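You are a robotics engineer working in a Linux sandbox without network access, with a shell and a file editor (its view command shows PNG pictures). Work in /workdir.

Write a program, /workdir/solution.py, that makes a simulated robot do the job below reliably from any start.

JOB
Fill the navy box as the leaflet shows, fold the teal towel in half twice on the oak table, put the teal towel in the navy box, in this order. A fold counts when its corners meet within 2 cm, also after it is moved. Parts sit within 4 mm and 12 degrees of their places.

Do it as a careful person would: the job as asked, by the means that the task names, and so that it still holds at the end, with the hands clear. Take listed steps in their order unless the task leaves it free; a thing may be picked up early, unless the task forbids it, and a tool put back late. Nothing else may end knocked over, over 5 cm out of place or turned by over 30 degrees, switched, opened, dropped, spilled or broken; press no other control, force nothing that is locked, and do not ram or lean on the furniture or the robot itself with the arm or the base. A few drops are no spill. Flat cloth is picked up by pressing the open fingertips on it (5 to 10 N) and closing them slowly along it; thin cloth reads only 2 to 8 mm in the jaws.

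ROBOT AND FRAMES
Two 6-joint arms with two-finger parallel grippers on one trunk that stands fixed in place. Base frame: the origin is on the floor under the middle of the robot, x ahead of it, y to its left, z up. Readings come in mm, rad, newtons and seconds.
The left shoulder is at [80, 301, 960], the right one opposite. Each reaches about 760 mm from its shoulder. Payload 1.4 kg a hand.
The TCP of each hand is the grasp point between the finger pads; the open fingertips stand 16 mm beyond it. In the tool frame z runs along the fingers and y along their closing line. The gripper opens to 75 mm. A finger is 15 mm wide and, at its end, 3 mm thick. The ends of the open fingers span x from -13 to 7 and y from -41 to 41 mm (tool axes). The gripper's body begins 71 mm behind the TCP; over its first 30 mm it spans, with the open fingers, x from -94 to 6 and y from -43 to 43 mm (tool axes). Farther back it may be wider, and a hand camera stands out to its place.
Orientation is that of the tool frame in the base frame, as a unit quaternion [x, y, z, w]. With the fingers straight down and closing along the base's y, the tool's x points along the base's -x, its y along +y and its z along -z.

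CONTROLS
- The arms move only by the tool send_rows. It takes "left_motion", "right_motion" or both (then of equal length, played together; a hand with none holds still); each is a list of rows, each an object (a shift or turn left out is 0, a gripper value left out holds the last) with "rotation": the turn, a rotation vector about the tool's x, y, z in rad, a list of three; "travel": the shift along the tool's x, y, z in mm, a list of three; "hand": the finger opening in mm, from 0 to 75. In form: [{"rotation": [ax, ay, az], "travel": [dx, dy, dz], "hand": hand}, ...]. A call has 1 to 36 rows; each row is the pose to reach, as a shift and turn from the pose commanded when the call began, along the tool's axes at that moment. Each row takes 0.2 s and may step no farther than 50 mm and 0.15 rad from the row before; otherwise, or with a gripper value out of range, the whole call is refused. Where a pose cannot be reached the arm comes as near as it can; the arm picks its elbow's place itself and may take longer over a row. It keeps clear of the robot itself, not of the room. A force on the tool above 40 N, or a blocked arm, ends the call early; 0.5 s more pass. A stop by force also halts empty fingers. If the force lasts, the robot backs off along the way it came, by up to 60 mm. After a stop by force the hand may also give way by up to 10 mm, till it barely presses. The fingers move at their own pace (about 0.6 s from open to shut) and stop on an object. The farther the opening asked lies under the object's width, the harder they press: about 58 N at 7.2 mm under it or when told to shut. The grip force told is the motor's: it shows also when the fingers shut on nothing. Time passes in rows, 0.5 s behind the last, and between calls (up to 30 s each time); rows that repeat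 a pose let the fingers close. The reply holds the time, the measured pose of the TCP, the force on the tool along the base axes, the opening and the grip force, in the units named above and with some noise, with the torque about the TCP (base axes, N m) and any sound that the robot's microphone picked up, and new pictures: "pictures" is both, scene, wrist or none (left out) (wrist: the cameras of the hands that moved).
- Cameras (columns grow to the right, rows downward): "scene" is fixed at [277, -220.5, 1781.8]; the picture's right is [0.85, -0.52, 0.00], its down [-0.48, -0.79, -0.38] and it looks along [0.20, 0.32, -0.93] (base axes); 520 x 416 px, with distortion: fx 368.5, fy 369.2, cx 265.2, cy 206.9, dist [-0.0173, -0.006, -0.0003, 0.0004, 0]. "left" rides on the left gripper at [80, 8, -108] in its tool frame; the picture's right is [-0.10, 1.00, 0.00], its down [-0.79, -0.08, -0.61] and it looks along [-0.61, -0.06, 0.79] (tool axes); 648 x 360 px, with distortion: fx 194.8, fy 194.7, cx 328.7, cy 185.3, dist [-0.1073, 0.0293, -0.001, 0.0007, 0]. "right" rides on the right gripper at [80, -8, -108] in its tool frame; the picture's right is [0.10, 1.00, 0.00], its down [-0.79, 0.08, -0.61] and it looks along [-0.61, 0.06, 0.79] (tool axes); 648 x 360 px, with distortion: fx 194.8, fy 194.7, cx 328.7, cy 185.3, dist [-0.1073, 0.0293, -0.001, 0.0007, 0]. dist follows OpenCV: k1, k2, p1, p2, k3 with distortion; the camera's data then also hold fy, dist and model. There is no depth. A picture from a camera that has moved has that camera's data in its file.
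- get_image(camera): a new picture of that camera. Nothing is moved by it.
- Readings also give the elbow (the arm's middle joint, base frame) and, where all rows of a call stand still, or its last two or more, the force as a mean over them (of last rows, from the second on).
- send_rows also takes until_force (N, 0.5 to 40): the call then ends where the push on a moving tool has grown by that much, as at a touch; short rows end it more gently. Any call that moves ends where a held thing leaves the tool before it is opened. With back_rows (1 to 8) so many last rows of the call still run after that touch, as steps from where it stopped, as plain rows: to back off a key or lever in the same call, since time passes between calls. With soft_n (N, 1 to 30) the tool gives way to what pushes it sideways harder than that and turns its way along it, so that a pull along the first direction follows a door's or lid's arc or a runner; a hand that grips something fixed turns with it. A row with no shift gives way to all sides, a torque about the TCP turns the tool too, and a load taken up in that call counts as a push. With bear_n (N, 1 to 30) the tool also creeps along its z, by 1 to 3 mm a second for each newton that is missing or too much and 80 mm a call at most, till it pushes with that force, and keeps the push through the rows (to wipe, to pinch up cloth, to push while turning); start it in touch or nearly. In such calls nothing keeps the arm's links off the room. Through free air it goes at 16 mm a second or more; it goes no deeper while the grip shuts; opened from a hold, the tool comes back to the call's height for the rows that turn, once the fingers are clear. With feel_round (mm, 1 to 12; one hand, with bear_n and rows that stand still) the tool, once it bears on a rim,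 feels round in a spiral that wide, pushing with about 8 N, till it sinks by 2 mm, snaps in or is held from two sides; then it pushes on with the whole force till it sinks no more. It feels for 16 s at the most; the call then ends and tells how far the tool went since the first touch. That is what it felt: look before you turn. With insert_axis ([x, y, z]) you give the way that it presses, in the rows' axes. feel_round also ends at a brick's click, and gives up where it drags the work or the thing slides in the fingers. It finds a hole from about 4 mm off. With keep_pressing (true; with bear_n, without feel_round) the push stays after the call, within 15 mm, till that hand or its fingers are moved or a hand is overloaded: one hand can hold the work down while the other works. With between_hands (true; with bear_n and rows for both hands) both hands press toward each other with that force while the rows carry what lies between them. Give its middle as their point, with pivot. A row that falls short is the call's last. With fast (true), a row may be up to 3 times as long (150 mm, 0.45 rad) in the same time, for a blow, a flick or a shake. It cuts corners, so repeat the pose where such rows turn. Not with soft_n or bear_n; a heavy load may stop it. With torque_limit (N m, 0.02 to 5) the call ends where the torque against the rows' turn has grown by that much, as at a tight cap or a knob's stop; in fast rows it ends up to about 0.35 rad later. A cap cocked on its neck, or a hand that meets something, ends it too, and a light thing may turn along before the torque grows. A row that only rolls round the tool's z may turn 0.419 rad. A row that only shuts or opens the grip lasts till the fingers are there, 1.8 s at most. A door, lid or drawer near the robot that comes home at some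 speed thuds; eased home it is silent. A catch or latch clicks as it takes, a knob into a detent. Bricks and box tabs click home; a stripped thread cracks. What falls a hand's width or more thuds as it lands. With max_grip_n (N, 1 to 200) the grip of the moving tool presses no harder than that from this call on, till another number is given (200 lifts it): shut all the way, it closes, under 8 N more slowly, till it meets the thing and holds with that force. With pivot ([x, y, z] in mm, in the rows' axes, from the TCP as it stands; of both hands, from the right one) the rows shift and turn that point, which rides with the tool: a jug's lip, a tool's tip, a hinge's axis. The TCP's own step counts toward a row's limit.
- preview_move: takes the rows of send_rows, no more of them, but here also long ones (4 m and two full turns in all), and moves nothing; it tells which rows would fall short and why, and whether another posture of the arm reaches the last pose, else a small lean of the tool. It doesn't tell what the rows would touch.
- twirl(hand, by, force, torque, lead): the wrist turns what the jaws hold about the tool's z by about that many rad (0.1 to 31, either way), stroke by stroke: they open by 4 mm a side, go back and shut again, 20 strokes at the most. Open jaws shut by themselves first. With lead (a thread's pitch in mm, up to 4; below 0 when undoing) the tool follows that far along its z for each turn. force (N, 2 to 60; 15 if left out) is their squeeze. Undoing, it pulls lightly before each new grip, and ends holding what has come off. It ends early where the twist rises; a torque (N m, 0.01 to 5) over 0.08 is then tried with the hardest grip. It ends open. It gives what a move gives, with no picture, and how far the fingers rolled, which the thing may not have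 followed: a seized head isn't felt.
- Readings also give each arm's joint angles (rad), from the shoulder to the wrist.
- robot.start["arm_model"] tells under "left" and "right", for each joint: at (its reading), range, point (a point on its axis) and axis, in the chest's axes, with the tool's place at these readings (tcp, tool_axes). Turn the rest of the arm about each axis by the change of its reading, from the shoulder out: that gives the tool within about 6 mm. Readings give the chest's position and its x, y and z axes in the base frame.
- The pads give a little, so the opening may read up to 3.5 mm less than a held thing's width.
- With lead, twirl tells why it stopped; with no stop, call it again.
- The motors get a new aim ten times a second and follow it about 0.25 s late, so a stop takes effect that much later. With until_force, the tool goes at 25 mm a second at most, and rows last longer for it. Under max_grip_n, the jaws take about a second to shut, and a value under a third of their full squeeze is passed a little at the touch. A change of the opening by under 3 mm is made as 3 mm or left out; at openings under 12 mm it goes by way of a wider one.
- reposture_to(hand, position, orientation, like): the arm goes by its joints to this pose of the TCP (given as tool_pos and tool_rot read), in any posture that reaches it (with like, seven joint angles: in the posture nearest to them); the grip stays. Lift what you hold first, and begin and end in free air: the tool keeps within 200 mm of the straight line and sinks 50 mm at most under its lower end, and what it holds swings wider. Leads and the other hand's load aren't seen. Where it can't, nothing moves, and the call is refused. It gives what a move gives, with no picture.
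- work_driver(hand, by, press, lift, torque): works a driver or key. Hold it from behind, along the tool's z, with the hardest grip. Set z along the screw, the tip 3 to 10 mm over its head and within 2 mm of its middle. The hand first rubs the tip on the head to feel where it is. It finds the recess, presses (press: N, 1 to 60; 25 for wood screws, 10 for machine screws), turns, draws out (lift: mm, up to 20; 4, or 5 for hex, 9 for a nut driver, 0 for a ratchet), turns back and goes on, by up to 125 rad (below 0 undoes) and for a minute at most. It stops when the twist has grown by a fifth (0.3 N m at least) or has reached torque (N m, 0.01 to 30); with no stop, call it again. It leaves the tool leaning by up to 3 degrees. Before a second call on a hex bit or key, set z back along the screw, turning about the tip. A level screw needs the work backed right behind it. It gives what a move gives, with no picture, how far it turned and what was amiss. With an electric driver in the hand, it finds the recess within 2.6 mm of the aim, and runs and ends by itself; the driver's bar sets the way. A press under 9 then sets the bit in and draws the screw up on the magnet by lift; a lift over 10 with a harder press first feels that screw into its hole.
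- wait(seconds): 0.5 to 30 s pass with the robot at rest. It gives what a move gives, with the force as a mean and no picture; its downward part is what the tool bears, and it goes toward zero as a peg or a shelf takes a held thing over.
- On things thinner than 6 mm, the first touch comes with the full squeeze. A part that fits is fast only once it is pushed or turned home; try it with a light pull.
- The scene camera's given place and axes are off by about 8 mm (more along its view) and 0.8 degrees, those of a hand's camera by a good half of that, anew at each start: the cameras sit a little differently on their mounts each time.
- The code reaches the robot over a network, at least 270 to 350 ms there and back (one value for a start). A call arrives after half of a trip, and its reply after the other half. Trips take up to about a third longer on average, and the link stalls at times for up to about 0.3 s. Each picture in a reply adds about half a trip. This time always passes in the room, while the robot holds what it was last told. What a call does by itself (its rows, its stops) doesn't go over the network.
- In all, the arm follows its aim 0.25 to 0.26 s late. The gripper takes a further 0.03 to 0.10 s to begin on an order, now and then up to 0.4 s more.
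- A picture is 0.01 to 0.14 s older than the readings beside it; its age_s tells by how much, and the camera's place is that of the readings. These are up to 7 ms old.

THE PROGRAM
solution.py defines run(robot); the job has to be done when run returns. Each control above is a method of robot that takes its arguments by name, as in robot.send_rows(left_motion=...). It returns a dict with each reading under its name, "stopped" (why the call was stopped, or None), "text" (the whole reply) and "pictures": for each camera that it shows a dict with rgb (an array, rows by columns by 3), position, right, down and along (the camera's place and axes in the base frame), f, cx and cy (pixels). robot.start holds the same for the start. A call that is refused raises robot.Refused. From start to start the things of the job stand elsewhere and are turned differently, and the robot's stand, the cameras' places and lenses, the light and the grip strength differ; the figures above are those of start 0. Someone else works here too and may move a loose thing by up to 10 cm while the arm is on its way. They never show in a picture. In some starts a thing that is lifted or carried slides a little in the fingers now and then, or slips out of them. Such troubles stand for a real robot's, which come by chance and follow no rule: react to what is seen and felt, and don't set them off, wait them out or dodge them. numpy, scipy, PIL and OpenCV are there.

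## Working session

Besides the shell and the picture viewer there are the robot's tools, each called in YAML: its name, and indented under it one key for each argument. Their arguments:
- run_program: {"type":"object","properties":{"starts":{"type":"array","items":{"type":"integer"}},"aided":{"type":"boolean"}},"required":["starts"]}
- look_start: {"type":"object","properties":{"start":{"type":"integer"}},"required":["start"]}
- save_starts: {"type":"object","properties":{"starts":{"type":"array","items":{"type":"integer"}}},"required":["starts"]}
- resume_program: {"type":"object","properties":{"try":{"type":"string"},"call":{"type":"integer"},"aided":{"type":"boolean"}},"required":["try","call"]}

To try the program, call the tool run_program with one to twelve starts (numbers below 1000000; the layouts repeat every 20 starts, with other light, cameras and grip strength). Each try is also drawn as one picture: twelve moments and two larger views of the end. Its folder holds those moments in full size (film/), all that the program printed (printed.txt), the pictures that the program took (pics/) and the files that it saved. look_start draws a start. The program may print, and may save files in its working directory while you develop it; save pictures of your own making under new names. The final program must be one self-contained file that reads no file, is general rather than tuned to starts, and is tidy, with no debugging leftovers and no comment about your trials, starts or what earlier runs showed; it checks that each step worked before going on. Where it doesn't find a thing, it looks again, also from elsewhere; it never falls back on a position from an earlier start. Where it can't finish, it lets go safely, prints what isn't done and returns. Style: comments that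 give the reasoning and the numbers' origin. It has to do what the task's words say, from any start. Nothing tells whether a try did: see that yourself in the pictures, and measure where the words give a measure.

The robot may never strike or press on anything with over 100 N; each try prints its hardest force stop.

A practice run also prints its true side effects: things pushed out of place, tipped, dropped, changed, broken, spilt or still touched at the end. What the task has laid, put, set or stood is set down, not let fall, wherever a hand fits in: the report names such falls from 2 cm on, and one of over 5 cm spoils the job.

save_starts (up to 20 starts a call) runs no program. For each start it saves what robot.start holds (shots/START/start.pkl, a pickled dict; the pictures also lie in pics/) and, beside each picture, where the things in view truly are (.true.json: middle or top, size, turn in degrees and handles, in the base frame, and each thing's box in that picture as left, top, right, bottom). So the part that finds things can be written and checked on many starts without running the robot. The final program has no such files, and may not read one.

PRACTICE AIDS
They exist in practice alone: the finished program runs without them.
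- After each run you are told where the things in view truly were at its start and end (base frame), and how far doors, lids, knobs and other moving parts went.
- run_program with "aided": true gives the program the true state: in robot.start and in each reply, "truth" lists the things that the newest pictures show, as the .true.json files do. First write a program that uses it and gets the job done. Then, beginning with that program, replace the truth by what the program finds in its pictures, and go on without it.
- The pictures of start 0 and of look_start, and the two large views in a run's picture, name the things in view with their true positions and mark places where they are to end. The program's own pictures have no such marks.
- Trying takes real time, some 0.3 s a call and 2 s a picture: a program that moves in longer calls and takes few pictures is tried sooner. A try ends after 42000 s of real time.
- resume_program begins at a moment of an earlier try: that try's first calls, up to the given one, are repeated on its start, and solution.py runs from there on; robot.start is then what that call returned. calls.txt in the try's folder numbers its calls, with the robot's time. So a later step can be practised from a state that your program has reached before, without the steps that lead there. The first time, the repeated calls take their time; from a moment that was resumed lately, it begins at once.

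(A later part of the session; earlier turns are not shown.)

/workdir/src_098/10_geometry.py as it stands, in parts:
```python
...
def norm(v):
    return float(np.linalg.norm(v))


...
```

View /workdir/view/a.png

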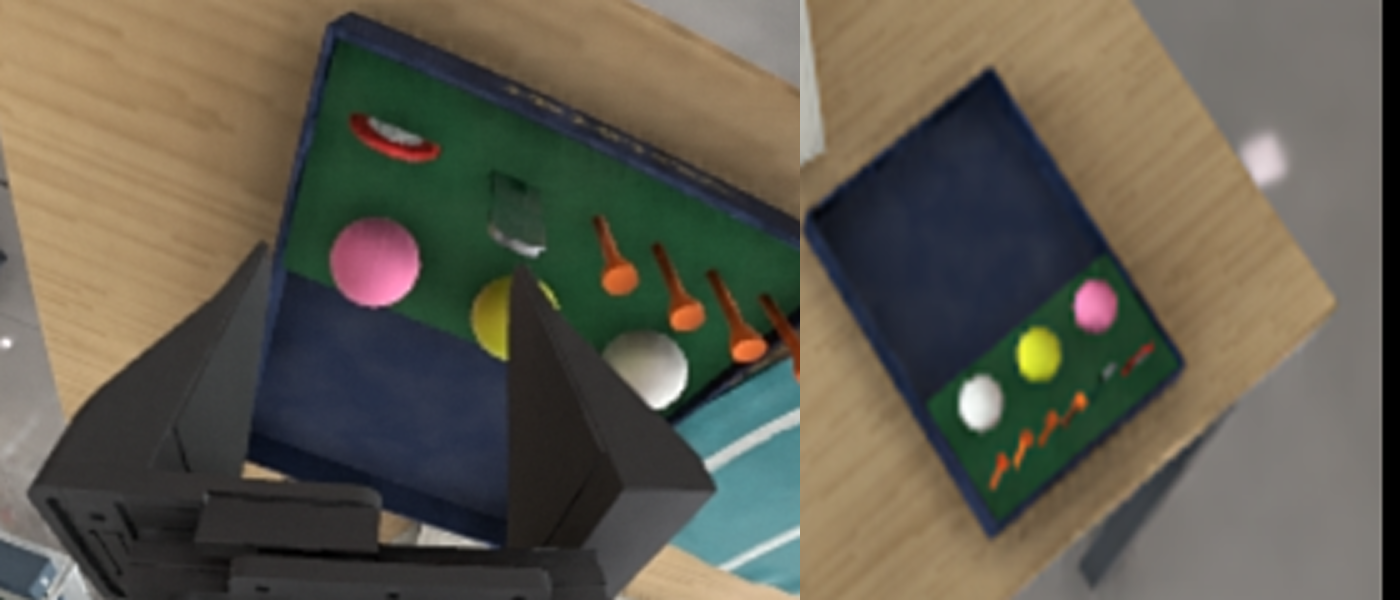

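run_program:
  starts: [352,353,354,355,356,357,358,359,360,361,362,363]

```text
start 352: the program ran to its end; ended at 698 s after 365 calls; force stops 0; side effects: none; picture: runs/099_start352/film.png
truly, at the start (base frame, mm): white gift ball middle [381.0, 582.0, 761.0], turned -11.0 degrees; yellow gift ball middle [665.0, 368.0, 761.0], turned -10.0 degrees; pink gift ball middle [597.0, 580.0, 761.0], turned -14.0 degrees; orange golf tee middle [309.0, 384.0, 781.0], turned -95.0 degrees; orange golf tee middle [345.0, 382.0, 781.0], turned -95.0 degrees; orange golf tee middle [381.0, 379.0, 781.0], turned -95.0 degrees; orange golf tee middle [416.0, 376.0, 781.0], turned -95.0 degrees; silver pitch repairer middle [464.0, 371.0, 782.0], turned -95.0 degrees; red ball marker middle [514.0, 367.0, 766.0], turned -95.0 degrees; teal towel middle [470.0, 98.0, 743.0], its own corners [[326.0, 296.0, 743.0], [327.0, -85.0, 743.0], [605.0, -95.0, 743.0], [604.0, 286.0, 745.0]], 100% lying open; oak table top [590.0, 100.0, 740.0], turned -90.0 degrees; navy box top [511.0, -235.0, 746.0], turned -90.0 degrees; wooden stock block middle [418.0, 413.0, 751.0], turned -95.0 degrees; navy box middle [450.0, -235.0, 757.0], turned -90.0 degrees
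truly, at the end (base frame, mm): white gift ball middle [377.0, -160.0, 777.0], turned -174.0 degrees; yellow gift ball middle [377.0, -235.0, 777.0], turned -151.0 degrees; pink gift ball middle [377.0, -310.0, 777.0], turned 171.0 degrees; orange golf tee middle [319.0, -224.0, 781.0], turned -119.0 degrees; orange golf tee middle [317.0, -194.0, 781.0], turned -112.0 degrees; orange golf tee middle [317.0, -164.0, 781.0], turned -108.0 degrees; orange golf tee middle [319.0, -131.0, 781.0], turned -94.0 degrees; silver pitch repairer middle [318.0, -268.0, 782.0], turned -90.0 degrees; red ball marker middle [317.0, -323.0, 766.0], turned -90.0 degrees; teal towel middle [513.0, -238.0, 759.0], its own corners [[433.0, -155.0, 755.0], [437.0, -159.0, 768.0], [441.0, -161.0, 773.0], [438.0, -156.0, 749.0]], 27% lying open; oak table top [590.0, 100.0, 740.0], turned -90.0 degrees; navy box top [511.0, -235.0, 746.0], turned -90.0 degrees; wooden stock block middle [422.0, 415.0, 751.0], turned -95.0 degrees; navy box middle [450.0, -235.0, 757.0], turned -90.0 degrees
Done.

start 353: the program ran to its end; ended at 707 s after 359 calls; force stops 0; side effects: none; picture: runs/099_start353/film.png
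truly, at the start (base frame, mm): white gift ball middle [630.0, 428.0, 761.0], turned -135.0 degrees; yellow gift ball middle [341.0, 489.0, 761.0], turned 105.0 degrees; pink gift ball middle [379.0, 405.0, 773.0], turned -93.0 degrees; orange golf tee middle [344.0, 337.0, 781.0], turned -93.0 degrees; orange golf tee middle [379.0, 336.0, 781.0], turned -93.0 degrees; orange golf tee middle [415.0, 334.0, 781.0], turned -93.0 degrees; orange golf tee middle [451.0, 332.0, 781.0], turned -93.0 degrees; silver pitch repairer middle [499.0, 329.0, 782.0], turned -93.0 degrees; red ball marker middle [549.0, 326.0, 766.0], turned -93.0 degrees; teal towel middle [563.0, 71.0, 743.0], its own corners [[404.0, 256.0, 743.0], [435.0, -123.0, 743.0], [713.0, -110.0, 743.0], [682.0, 269.0, 745.0]], 100% lying open; oak table top [640.0, 50.0, 740.0], turned -90.0 degrees; navy box top [561.0, -285.0, 746.0], turned -90.0 degrees; navy box middle [500.0, -285.0, 757.0], turned -90.0 degrees; wooden stock block middle [452.0, 369.0, 751.0], turned -93.0 degrees
truly, at the end (base frame, mm): white gift ball middle [427.0, -210.0, 777.0], turned -172.0 degrees; yellow gift ball middle [427.0, -285.0, 777.0], turned 62.0 degrees; pink gift ball middle [427.0, -360.0, 777.0], turned -163.0 degrees; orange golf tee middle [368.0, -275.0, 781.0], turned -150.0 degrees; orange golf tee middle [368.0, -245.0, 781.0], turned -138.0 degrees; orange golf tee middle [368.0, -213.0, 781.0], turned -131.0 degrees; orange golf tee middle [368.0, -183.0, 781.0], turned -126.0 degrees; silver pitch repairer middle [368.0, -317.0, 782.0], turned -90.0 degrees; red ball marker middle [367.0, -371.0, 766.0], turned -91.0 degrees; teal towel middle [564.0, -295.0, 758.0], its own corners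 [[494.0, -203.0, 754.0], [492.0, -206.0, 766.0], [494.0, -210.0, 771.0], [496.0, -215.0, 749.0]], 27% lying open; oak table top [640.0, 50.0, 740.0], turned -90.0 degrees; navy box top [561.0, -285.0, 746.0], turned -90.0 degrees; wooden stock block middle [450.0, 368.0, 751.0], turned -93.0 degrees; navy box middle [500.0, -285.0, 757.0], turned -90.0 degrees
Done.

start 354: the program ran to its end; ended at 706 s after 370 calls; force stops 0; side effects: none; picture: runs/099_start354/film.png
truly, at the start (base frame, mm): white gift ball middle [671.0, 379.0, 761.0], turned -27.0 degrees; yellow gift ball middle [424.0, 549.0, 761.0], turned -74.0 degrees; pink gift ball middle [598.0, 331.0, 761.0], turned 121.0 degrees; orange golf tee middle [319.0, 345.0, 781.0], turned -90.0 degrees; orange golf tee middle [354.0, 346.0, 781.0], turned -90.0 degrees; orange golf tee middle [390.0, 346.0, 781.0], turned -90.0 degrees; orange golf tee middle [426.0, 346.0, 781.0], turned -90.0 degrees; silver pitch repairer middle [474.0, 345.0, 782.0], turned -90.0 degrees; red ball marker middle [524.0, 345.0, 766.0], turned -90.0 degrees; teal towel middle [508.0, 72.0, 743.0], its own corners [[360.0, 267.0, 743.0], [369.0, -114.0, 743.0], [647.0, -118.0, 743.0], [638.0, 263.0, 745.0]], 100% lying open; oak table top [590.0, 50.0, 740.0], turned -90.0 degrees; navy box top [511.0, -285.0, 746.0], turned -90.0 degrees; wooden stock block middle [425.0, 382.0, 751.0], turned -90.0 degrees; navy box middle [450.0, -285.0, 757.0], turned -90.0 degrees
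truly, at the end (base frame, mm): white gift ball middle [377.0, -210.0, 777.0], turned -161.0 degrees; yellow gift ball middle [377.0, -285.0, 777.0], turned 114.0 degrees; pink gift ball middle [377.0, -360.0, 777.0], turned -37.0 degrees; orange golf tee middle [319.0, -274.0, 781.0], turned -126.0 degrees; orange golf tee middle [318.0, -244.0, 781.0], turned -118.0 degrees; orange golf tee middle [318.0, -213.0, 781.0], turned -113.0 degrees; orange golf tee middle [319.0, -181.0, 781.0], turned -100.0 degrees; silver pitch repairer middle [318.0, -317.0, 782.0], turned -90.0 degrees; red ball marker middle [317.0, -372.0, 766.0], turned -90.0 degrees; teal towel middle [507.0, -288.0, 759.0], its own corners [[434.0, -199.0, 754.0], [431.0, -202.0, 766.0], [431.0, -211.0, 769.0], [437.0, -207.0, 749.0]], 27% lying open; oak table top [590.0, 50.0, 740.0], turned -90.0 degrees; navy box top [511.0, -285.0, 746.0], turned -90.0 degrees; wooden stock block middle [423.0, 386.0, 751.0], turned -90.0 degrees; navy box middle [450.0, -285.0, 757.0], turned -90.0 degrees
Done.

start 355: the program ran to its end; ended at 790 s after 415 calls; force stops 0; side effects: none; picture: runs/099_start355/film.png
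truly, at the start (base frame, mm): white gift ball middle [537.0, 347.0, 761.0], turned 102.0 degrees; yellow gift ball middle [559.0, 453.0, 761.0], turned 8.0 degrees; pink gift ball middle [316.0, 575.0, 761.0], turned -87.0 degrees; orange golf tee middle [269.0, 395.0, 781.0], turned -90.0 degrees; orange golf tee middle [304.0, 396.0, 781.0], turned -90.0 degrees; orange golf tee middle [340.0, 396.0, 781.0], turned -90.0 degrees; orange golf tee middle [376.0, 396.0, 781.0], turned -90.0 degrees; silver pitch repairer middle [424.0, 395.0, 782.0], turned -90.0 degrees; red ball marker middle [474.0, 395.0, 766.0], turned -90.0 degrees; teal towel middle [432.0, 142.0, 743.0], its own corners [[287.0, 339.0, 743.0], [290.0, -42.0, 743.0], [568.0, -50.0, 743.0], [565.0, 331.0, 745.0]], 100% lying open; oak table top [540.0, 100.0, 740.0], turned -90.0 degrees; navy box top [461.0, -235.0, 746.0], turned -90.0 degrees; wooden stock block middle [375.0, 432.0, 751.0], turned -90.0 degrees; navy box middle [400.0, -235.0, 757.0], turned -90.0 degrees; leaflet middle [690.0, 87.0, 873.0], turned -89.0 degrees
truly, at the end (base frame, mm): white gift ball middle [327.0, -160.0, 777.0], turned 42.0 degrees; yellow gift ball middle [327.0, -235.0, 777.0], turned -19.0 degrees; pink gift ball middle [327.0, -310.0, 777.0], turned -161.0 degrees; orange golf tee middle [268.0, -225.0, 781.0], turned -148.0 degrees; orange golf tee middle [267.0, -193.0, 781.0], turned -165.0 degrees; orange golf tee middle [268.0, -163.0, 781.0], turned -157.0 degrees; orange golf tee middle [269.0, -131.0, 781.0], turned -147.0 degrees; silver pitch repairer middle [268.0, -267.0, 782.0], turned 90.0 degrees; red ball marker middle [268.0, -322.0, 766.0], turned 90.0 degrees; teal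 towel middle [456.0, -241.0, 759.0], its own corners [[379.0, -154.0, 754.0], [380.0, -156.0, 766.0], [378.0, -167.0, 770.0], [383.0, -165.0, 749.0]], 27% lying open; oak table top [540.0, 100.0, 740.0], turned -90.0 degrees; navy box top [461.0, -235.0, 746.0], turned -90.0 degrees; wooden stock block middle [373.0, 433.0, 751.0], turned -90.0 degrees; navy box middle [400.0, -235.0, 757.0], turned -90.0 degrees
Done.

start 356: the program ran to its end; ended at 702 s after 370 calls; force stops 0; side effects: none; picture: runs/099_start356/film.png
truly, at the start (base frame, mm): white gift ball middle [692.0, 350.0, 761.0], turned -152.0 degrees; yellow gift ball middle [616.0, 491.0, 761.0], turned 177.0 degrees; pink gift ball middle [372.0, 510.0, 761.0], turned -47.0 degrees; orange golf tee middle [319.0, 345.0, 781.0], turned -90.0 degrees; orange golf tee middle [354.0, 346.0, 781.0], turned -90.0 degrees; orange golf tee middle [390.0, 346.0, 781.0], turned -90.0 degrees; orange golf tee middle [426.0, 346.0, 781.0], turned -90.0 degrees; silver pitch repairer middle [474.0, 345.0, 782.0], turned -90.0 degrees; red ball marker middle [524.0, 345.0, 766.0], turned -90.0 degrees; teal towel middle [473.0, 55.0, 743.0], its own corners [[328.0, 252.0, 743.0], [331.0, -129.0, 743.0], [609.0, -136.0, 743.0], [606.0, 244.0, 745.0]], 100% lying open; oak table top [590.0, 50.0, 740.0], turned -90.0 degrees; navy box top [511.0, -285.0, 746.0], turned -90.0 degrees; wooden stock block middle [425.0, 382.0, 751.0], turned -90.0 degrees; navy box middle [450.0, -285.0, 757.0], turned -90.0 degrees
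truly, at the end (base frame, mm): white gift ball middle [377.0, -210.0, 777.0], turned 87.0 degrees; yellow gift ball middle [377.0, -285.0, 777.0], turned 28.0 degrees; pink gift ball middle [377.0, -360.0, 777.0], turned 122.0 degrees; orange golf tee middle [318.0, -275.0, 781.0], turned -132.0 degrees; orange golf tee middle [319.0, -243.0, 781.0], turned -119.0 degrees; orange golf tee middle [319.0, -212.0, 781.0], turned -116.0 degrees; orange golf tee middle [318.0, -182.0, 781.0], turned -98.0 degrees; silver pitch repairer middle [318.0, -317.0, 782.0], turned -90.0 degrees; red ball marker middle [318.0, -373.0, 766.0], turned -90.0 degrees; teal towel middle [507.0, -287.0, 759.0], its own corners [[428.0, -208.0, 755.0], [424.0, -215.0, 765.0], [423.0, -216.0, 771.0], [429.0, -211.0, 749.0]], 26% lying open; oak table top [590.0, 50.0, 740.0], turned -90.0 degrees; navy box top [511.0, -285.0, 746.0], turned -90.0 degrees; wooden stock block middle [425.0, 389.0, 751.0], turned -89.0 degrees; navy box middle [450.0, -285.0, 757.0], turned -90.0 degrees
Done.

start 357: the program ran to its end; ended at 720 s after 371 calls; force stops 0; side effects: none; picture: runs/099_start357/film.png
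truly, at the start (base frame, mm): white gift ball middle [366.0, 292.0, 761.0], turned -100.0 degrees; yellow gift ball middle [589.0, 487.0, 761.0], turned 61.0 degrees; pink gift ball middle [456.0, 527.0, 761.0], turned -142.0 degrees; orange golf tee middle [443.0, 314.0, 781.0], turned -85.0 degrees; orange golf tee middle [478.0, 318.0, 781.0], turned -85.0 degrees; orange golf tee middle [514.0, 321.0, 781.0], turned -85.0 degrees; orange golf tee middle [550.0, 324.0, 781.0], turned -85.0 degrees; silver pitch repairer middle [597.0, 327.0, 782.0], turned -85.0 degrees; red ball marker middle [647.0, 331.0, 766.0], turned -85.0 degrees; teal towel middle [576.0, 66.0, 743.0], its own corners [[437.0, 267.0, 743.0], [428.0, -114.0, 743.0], [706.0, -130.0, 743.0], [715.0, 251.0, 745.0]], 100% lying open; oak table top [690.0, 50.0, 740.0], turned -90.0 degrees; navy box top [611.0, -285.0, 746.0], turned -90.0 degrees; navy box middle [550.0, -285.0, 757.0], turned -90.0 degrees; wooden stock block middle [545.0, 360.0, 751.0], turned -85.0 degrees
truly, at the end (base frame, mm): white gift ball middle [477.0, -210.0, 777.0], turned -96.0 degrees; yellow gift ball middle [477.0, -285.0, 777.0], turned 40.0 degrees; pink gift ball middle [477.0, -360.0, 777.0], turned 171.0 degrees; orange golf tee middle [418.0, -275.0, 781.0], turned -149.0 degrees; orange golf tee middle [418.0, -244.0, 781.0], turned -145.0 degrees; orange golf tee middle [418.0, -214.0, 781.0], turned -133.0 degrees; orange golf tee middle [419.0, -182.0, 781.0], turned -124.0 degrees; silver pitch repairer middle [417.0, -318.0, 782.0], turned -90.0 degrees; red ball marker middle [418.0, -373.0, 766.0], turned -89.0 degrees; teal towel middle [599.0, -291.0, 759.0], its own corners [[516.0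, -214.0, 754.0], [515.0, -216.0, 761.0], [515.0, -223.0, 770.0], [519.0, -221.0, 749.0]], 27% lying open; oak table top [690.0, 50.0, 740.0], turned -90.0 degrees; navy box top [611.0, -285.0, 746.0], turned -90.0 degrees; navy box middle [550.0, -285.0, 757.0], turned -90.0 degrees; wooden stock block middle [542.0, 361.0, 751.0], turned -85.0 degrees
Done.

start 358: the program ran to its end; ended at 741 s after 373 calls; force stops 0; side effects: none; picture: runs/099_start358/film.png
truly, at the start (base frame, mm): white gift ball middle [493.0, 465.0, 761.0], turned 170.0 degrees; yellow gift ball middle [663.0, 346.0, 761.0], turned 80.0 degrees; pink gift ball middle [360.0, 454.0, 761.0], turned -113.0 degrees; orange golf tee middle [369.0, 295.0, 781.0], turned -90.0 degrees; orange golf tee middle [404.0, 296.0, 781.0], turned -90.0 degrees; orange golf tee middle [440.0, 296.0, 781.0], turned -90.0 degrees; orange golf tee middle [476.0, 296.0, 781.0], turned -90.0 degrees; silver pitch repairer middle [524.0, 295.0, 782.0], turned -90.0 degrees; red ball marker middle [574.0, 295.0, 766.0], turned -90.0 degrees; teal towel middle [468.0, 21.0, 743.0], its own corners [[301.0, 199.0, 743.0], [348.0, -178.0, 743.0], [626.0, -154.0, 743.0], [578.0, 224.0, 745.0]], 100% lying open; oak table top [640.0, 0.0, 740.0], turned -90.0 degrees; navy box top [561.0, -335.0, 746.0], turned -90.0 degrees; wooden stock block middle [475.0, 332.0, 751.0], turned -90.0 degrees; navy box middle [500.0, -335.0, 757.0], turned -90.0 degrees
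truly, at the end (base frame, mm): white gift ball middle [427.0, -260.0, 777.0], turned 12.0 degrees; yellow gift ball middle [427.0, -335.0, 777.0], turned -54.0 degrees; pink gift ball middle [427.0, -410.0, 777.0], turned 61.0 degrees; orange golf tee middle [369.0, -327.0, 781.0], turned -136.0 degrees; orange golf tee middle [367.0, -295.0, 781.0], turned -129.0 degrees; orange golf tee middle [367.0, -262.0, 781.0], turned -119.0 degrees; orange golf tee middle [368.0, -232.0, 781.0], turned -113.0 degrees; silver pitch repairer middle [368.0, -367.0, 782.0], turned -90.0 degrees; red ball marker middle [368.0, -421.0, 766.0], turned -90.0 degrees; teal towel middle [558.0, -345.0, 759.0], its own corners [[475.0, -266.0, 754.0], [477.0, -269.0, 766.0], [480.0, -268.0, 771.0], [480.0, -272.0, 749.0]], 27% lying open; oak table top [640.0, 0.0, 740.0], turned -90.0 degrees; navy box top [561.0, -335.0, 746.0], turned -90.0 degrees; navy box middle [500.0, -335.0, 757.0], turned -90.0 degrees; wooden stock block middle [476.0, 333.0, 751.0], turned -90.0 degrees
Done.

start 359: the program ran to its end; ended at 720 s after 376 calls; force stops 0; side effects: none; picture: runs/099_start359/film.png
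truly, at the start (base frame, mm): white gift ball middle [636.0, 490.0, 761.0], turned 135.0 degrees; yellow gift ball middle [420.0, 573.0, 761.0], turned -119.0 degrees; pink gift ball middle [538.0, 363.0, 761.0], turned -115.0 degrees; orange golf tee middle [230.0, 382.0, 781.0], turned -87.0 degrees; orange golf tee middle [265.0, 385.0, 781.0], turned -87.0 degrees; orange golf tee middle [301.0, 387.0, 781.0], turned -87.0 degrees; orange golf tee middle [337.0, 388.0, 781.0], turned -87.0 degrees; silver pitch repairer middle [385.0, 390.0, 782.0], turned -87.0 degrees; red ball marker middle [435.0, 392.0, 766.0], turned -87.0 degrees; teal towel middle [389.0, 139.0, 743.0], its own corners [[238.0, 331.0, 743.0], [253.0, -49.0, 743.0], [531.0, -48.0, 743.0], [516.0, 332.0, 745.0]], 100% lying open; oak table top [540.0, 100.0, 740.0], turned -90.0 degrees; navy box top [461.0, -235.0, 746.0], turned -90.0 degrees; wooden stock block middle [334.0, 425.0, 751.0], turned -87.0 degrees; navy box middle [400.0, -235.0, 757.0], turned -90.0 degrees
truly, at the end (base frame, mm): white gift ball middle [327.0, -160.0, 777.0], turned -3.0 degrees; yellow gift ball middle [327.0, -235.0, 777.0], turned 79.0 degrees; pink gift ball middle [327.0, -310.0, 777.0], turned 98.0 degrees; orange golf tee middle [268.0, -225.0, 781.0], turned -77.0 degrees; orange golf tee middle [267.0, -193.0, 781.0], turned -95.0 degrees; orange golf tee middle [268.0, -163.0, 781.0], turned -114.0 degrees; silver pitch repairer middle [268.0, -268.0, 782.0], turned -90.0 degrees; red ball marker middle [268.0, -323.0, 766.0], turned -90.0 degrees; teal towel middle [452.0, -244.0, 759.0], its own corners [[372.0, -163.0, 755.0], [373.0, -165.0, 767.0], [370.0, -172.0, 771.0], [371.0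, -174.0, 749.0]], 28% lying open; oak table top [540.0, 100.0, 740.0], turned -90.0 degrees; navy box top [461.0, -235.0, 746.0], turned -90.0 degrees; wooden stock block middle [335.0, 427.0, 751.0], turned -87.0 degrees; navy box middle [400.0, -235.0, 757.0], turned -90.0 degrees
Done.

start 360: the program ran to its end; ended at 713 s after 375 calls; force stops 0; side effects: none; picture: runs/099_start360/film.png
truly, at the start (base frame, mm): white gift ball middle [735.0, 385.0, 761.0], turned 12.0 degrees; yellow gift ball middle [394.0, 487.0, 761.0], turned -163.0 degrees; pink gift ball middle [489.0, 522.0, 761.0], turned -95.0 degrees; orange golf tee middle [384.0, 335.0, 781.0], turned -91.0 degrees; orange golf tee middle [419.0, 336.0, 781.0], turned -91.0 degrees; orange golf tee middle [455.0, 335.0, 781.0], turned -91.0 degrees; orange golf tee middle [491.0, 335.0, 781.0], turned -91.0 degrees; silver pitch repairer middle [539.0, 333.0, 782.0], turned -91.0 degrees; red ball marker middle [589.0, 333.0, 766.0], turned -91.0 degrees; teal towel middle [502.0, 53.0, 743.0], its own corners [[360.0, 252.0, 743.0], [357.0, -129.0, 743.0], [635.0, -141.0, 743.0], [638.0, 240.0, 745.0]], 100% lying open; oak table top [690.0, 50.0, 740.0], turned -90.0 degrees; navy box top [611.0, -285.0, 746.0], turned -90.0 degrees; wooden stock block middle [491.0, 372.0, 751.0], turned -91.0 degrees; navy box middle [550.0, -285.0, 757.0], turned -90.0 degrees
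truly, at the end (base frame, mm): white gift ball middle [477.0, -210.0, 777.0], turned -109.0 degrees; yellow gift ball middle [477.0, -285.0, 777.0], turned 40.0 degrees; pink gift ball middle [477.0, -360.0, 777.0], turned 84.0 degrees; orange golf tee middle [419.0, -275.0, 781.0], turned -128.0 degrees; orange golf tee middle [419.0, -244.0, 781.0], turned -119.0 degrees; orange golf tee middle [419.0, -214.0, 781.0], turned -109.0 degrees; orange golf tee middle [419.0, -181.0, 781.0], turned -105.0 degrees; silver pitch repairer middle [418.0, -317.0, 782.0], turned -90.0 degrees; red ball marker middle [417.0, -372.0, 766.0], turned -90.0 degrees; teal towel middle [604.0, -298.0, 759.0], its own corners [[526.0, -221.0, 754.0], [522.0, -219.0, 767.0], [521.0, -223.0, 771.0], [527.0, -228.0, 749.0]], 27% lying open; oak table top [690.0, 50.0, 740.0], turned -90.0 degrees; navy box top [611.0, -285.0, 746.0], turned -90.0 degrees; wooden stock block middle [491.0, 374.0, 751.0], turned -91.0 degrees; navy box middle [550.0, -285.0, 757.0], turned -90.0 degrees
Done.

start 361: the program ran to its end; ended at 708 s after 382 calls; force stops 0; side effects: none; picture: runs/099_start361/film.png
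truly, at the start (base frame, mm): white gift ball middle [305.0, 432.0, 761.0], turned 110.0 degrees; yellow gift ball middle [629.0, 479.0, 761.0], turned 8.0 degrees; pink gift ball middle [480.0, 465.0, 773.0], turned -180.0 degrees; orange golf tee middle [369.0, 395.0, 781.0], turned -90.0 degrees; orange golf tee middle [404.0, 396.0, 781.0], turned -90.0 degrees; orange golf tee middle [440.0, 396.0, 781.0], turned -90.0 degrees; orange golf tee middle [476.0, 396.0, 781.0], turned -90.0 degrees; silver pitch repairer middle [524.0, 395.0, 782.0], turned -90.0 degrees; red ball marker middle [574.0, 395.0, 766.0], turned -90.0 degrees; teal towel middle [525.0, 139.0, 743.0], its own corners [[379.0, 335.0, 743.0], [383.0, -45.0, 743.0], [662.0, -53.0, 743.0], [658.0, 328.0, 745.0]], 100% lying open; oak table top [640.0, 100.0, 740.0], turned -90.0 degrees; navy box top [561.0, -235.0, 746.0], turned -90.0 degrees; navy box middle [500.0, -235.0, 757.0], turned -90.0 degrees; wooden stock block middle [475.0, 432.0, 751.0], turned -90.0 degrees
truly, at the end (base frame, mm): white gift ball middle [427.0, -160.0, 777.0], turned -43.0 degrees; yellow gift ball middle [427.0, -235.0, 777.0], turned -141.0 degrees; pink gift ball middle [427.0, -310.0, 777.0], turned 99.0 degrees; orange golf tee middle [368.0, -225.0, 781.0], turned -128.0 degrees; orange golf tee middle [367.0, -194.0, 781.0], turned -125.0 degrees; orange golf tee middle [369.0, -161.0, 781.0], turned -106.0 degrees; orange golf tee middle [367.0, -132.0, 781.0], turned -104.0 degrees; silver pitch repairer middle [367.0, -267.0, 782.0], turned -90.0 degrees; red ball marker middle [368.0, -321.0, 766.0], turned -90.0 degrees; teal towel middle [564.0, -245.0, 759.0], its own corners [[495.0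, -149.0, 752.0], [492.0, -167.0, 765.0], [496.0, -164.0, 773.0], [495.0, -163.0, 749.0]], 27% lying open; oak table top [640.0, 100.0, 740.0], turned -90.0 degrees; navy box top [561.0, -235.0, 746.0], turned -90.0 degrees; wooden stock block middle [476.0, 432.0, 751.0], turned -90.0 degrees; navy box middle [500.0, -235.0, 757.0], turned -90.0 degrees
Done.

start 362: the program ran to its end; ended at 705 s after 372 calls; force stops 0; side effects: none; picture: runs/099_start362/film.png
truly, at the start (base frame, mm): white gift ball middle [267.0, 434.0, 761.0], turned -61.0 degrees; yellow gift ball middle [591.0, 507.0, 761.0], turned -176.0 degrees; pink gift ball middle [339.0, 548.0, 761.0], turned 150.0 degrees; orange golf tee middle [350.0, 321.0, 781.0], turned -92.0 degrees; orange golf tee middle [386.0, 322.0, 781.0], turned -92.0 degrees; orange golf tee middle [422.0, 320.0, 781.0], turned -92.0 degrees; orange golf tee middle [458.0, 319.0, 781.0], turned -92.0 degrees; silver pitch repairer middle [506.0, 317.0, 782.0], turned -92.0 degrees; red ball marker middle [556.0, 315.0, 766.0], turned -92.0 degrees; teal towel middle [381.0, 89.0, 743.0], its own corners [[245.0, 292.0, 743.0], [230.0, -88.0, 743.0], [508.0, -109.0, 743.0], [523.0, 271.0, 745.0]], 100% lying open; oak table top [540.0, 50.0, 740.0], turned -90.0 degrees; navy box top [461.0, -285.0, 746.0], turned -90.0 degrees; navy box middle [400.0, -285.0, 757.0], turned -90.0 degrees; wooden stock block middle [458.0, 356.0, 751.0], turned -92.0 degrees
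truly, at the end (base frame, mm): white gift ball middle [327.0, -210.0, 777.0], turned 83.0 degrees; yellow gift ball middle [327.0, -285.0, 777.0], turned 39.0 degrees; pink gift ball middle [327.0, -360.0, 777.0], turned -30.0 degrees; orange golf tee middle [268.0, -275.0, 781.0], turned -73.0 degrees; orange golf tee middle [269.0, -243.0, 781.0], turned -133.0 degrees; orange golf tee middle [267.0, -213.0, 781.0], turned -121.0 degrees; orange golf tee middle [268.0, -182.0, 781.0], turned -111.0 degrees; silver pitch repairer middle [268.0, -318.0, 782.0], turned -90.0 degrees; red ball marker middle [267.0, -371.0, 766.0], turned -90.0 degrees; teal towel middle [463.0, -296.0, 759.0], its own corners [[398.0, -202.0, 754.0], [392.0, -209.0, 767.0], [392.0, -210.0, 773.0], [395.0, -214.0, 749.0]], 27% lying open; oak table top [540.0, 50.0, 740.0], turned -90.0 degrees; navy box top [461.0, -285.0, 746.0], turned -90.0 degrees; navy box middle [400.0, -285.0, 757.0], turned -90.0 degrees; wooden stock block middle [459.0, 370.0, 751.0], turned -92.0 degrees
Done.

start 363: the program ran to its end; ended at 698 s after 369 calls; force stops 0; side effects: none; picture: runs/099_start363/film.png
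truly, at the start (base frame, mm): white gift ball middle [634.0, 341.0, 761.0], turned -126.0 degrees; yellow gift ball middle [635.0, 433.0, 761.0], turned 81.0 degrees; pink gift ball middle [538.0, 486.0, 761.0], turned 173.0 degrees; orange golf tee middle [349.0, 337.0, 781.0], turned -92.0 degrees; orange golf tee middle [384.0, 337.0, 781.0], turned -92.0 degrees; orange golf tee middle [420.0, 335.0, 781.0], turned -92.0 degrees; orange golf tee middle [456.0, 334.0, 781.0], turned -92.0 degrees; silver pitch repairer middle [504.0, 331.0, 782.0], turned -92.0 degrees; red ball marker middle [554.0, 329.0, 766.0], turned -92.0 degrees; teal towel middle [476.0, 81.0, 743.0], its own corners [[322.0, 271.0, 743.0], [342.0, -109.0, 743.0], [620.0, -105.0, 743.0], [601.0, 275.0, 745.0]], 100% lying open; oak table top [640.0, 50.0, 740.0], turned -90.0 degrees; navy box top [561.0, -285.0, 746.0], turned -90.0 degrees; wooden stock block middle [457.0, 370.0, 751.0], turned -92.0 degrees; navy box middle [500.0, -285.0, 757.0], turned -90.0 degrees
truly, at the end (base frame, mm): white gift ball middle [427.0, -210.0, 777.0], turned 96.0 degrees; yellow gift ball middle [427.0, -285.0, 777.0], turned -66.0 degrees; pink gift ball middle [427.0, -360.0, 777.0], turned 2.0 degrees; orange golf tee middle [368.0, -275.0, 781.0], turned -127.0 degrees; orange golf tee middle [369.0, -244.0, 781.0], turned -118.0 degrees; orange golf tee middle [367.0, -212.0, 781.0], turned -111.0 degrees; orange golf tee middle [367.0, -183.0, 781.0], turned -101.0 degrees; silver pitch repairer middle [367.0, -317.0, 782.0], turned -90.0 degrees; red ball marker middle [368.0, -371.0, 766.0], turned -90.0 degrees; teal towel middle [563.0, -293.0, 759.0], its own corners [[486.0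, -210.0, 754.0], [483.0, -217.0, 765.0], [486.0, -216.0, 772.0], [487.0, -219.0, 749.0]], 26% lying open; oak table top [640.0, 50.0, 740.0], turned -90.0 degrees; navy box top [561.0, -285.0, 746.0], turned -90.0 degrees; wooden stock block middle [455.0, 373.0, 751.0], turned -92.0 degrees; navy box middle [500.0, -285.0, 757.0], turned -90.0 degrees
Done.
```

```bash
cd /workdir && python3 - <<'E'
import numpy as np,itertools
C={352:[[433,-155,755],[437,-159,768],[441,-161,773],[438,-156,749]],353:[[494,-203,754],[492,-206,766],[494,-210,771],[496,-215,749]],354:[[434,-199,754],[431,-202,766],[431,-211,769],[437,-207,749]],355:[[379,-154,754],[380,-156,766],[378,-167,770],[383,-165,749]],356:[[428,-208,755],[424,-215,765],[423,-216,771],[429,-211,749]],357:[[516,-214,754],[515,-216,761],[515,-223,770],[519,-221,749]],358:[[475,-266,754],[477,-269,766],[480,-268,771],[480,-272,749]],359:[[372,-163,755],[373,-165,767],[370,-172,771],[371,-174,749]],360:[[526,-221,754],[522,-219,767],[521,-223,771],[527,-228,749]],361:[[495,-149,752],[492,-167,765],[496,-164,773],[495,-163,749]],362:[[398,-202,754],[392,-209,767],[392,-210,773],[395,-214,749]],363:[[486,-210,754],[483,-217,765],[486,-216,772],[487,-219,749]]}
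for k,c in C.items():
    c=np.array(c,float);print(k,'plan %.1f'%max(np.linalg.norm((a-b)[:2]) for a,b in itertools.combinations(c,2)),'3d %.1f'%max(np.linalg.norm(a-b) for a,b in itertools.combinations(c,2)))
E
python3 - <<'E'
import cv2,numpy as np,glob
fs=sorted(glob.glob('/workdir/runs/099_start359/film/*.png'));print(fs[-4:])
ims=[cv2.resize(cv2.imread(f),None,fx=1.25,fy=1.25,interpolation=cv2.INTER_CUBIC) for f in fs[-4:]]
cv2.imwrite('/workdir/view/a.png',np.vstack([np.hstack(ims[:2]),np.hstack(ims[2:])]))
E
ls runs/099_start359/pics | grep png | tail -22 | tr '\n' ' '
```

```text
352 plan 10.0 3d 24.7
353 plan 12.2 3d 22.6
354 plan 12.4 3d 21.3
355 plan 13.0 3d 21.7
356 plan 9.4 3d 23.3
357 plan 9.1 3d 21.5
358 plan 7.8 3d 22.4
359 plan 11.0 3d 22.1
360 plan 10.3 3d 23.3
361 plan 18.2 3d 25.8
362 plan 12.4 3d 24.5
363 plan 9.1 3d 23.2
['/workdir/runs/099_start359/film/08_440s.png', '/workdir/runs/099_start359/film/09_578s.png', '/workdir/runs/099_start359/film/10_647s.png', '/workdir/runs/099_start359/film/11_720s.png']
336_right.png 346_left.png 347_right.png 350_left.png 351_right.png 353_left.png 354_right.png 360_left.png 362_left.png 370_left.png 376_left.png 381_right.png 389_right.png 391_right.png 397_right.png 400_left.png 407_left.png 409_left.png 411_left.png 413_left.png 415_left.png 421_left.png 
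```

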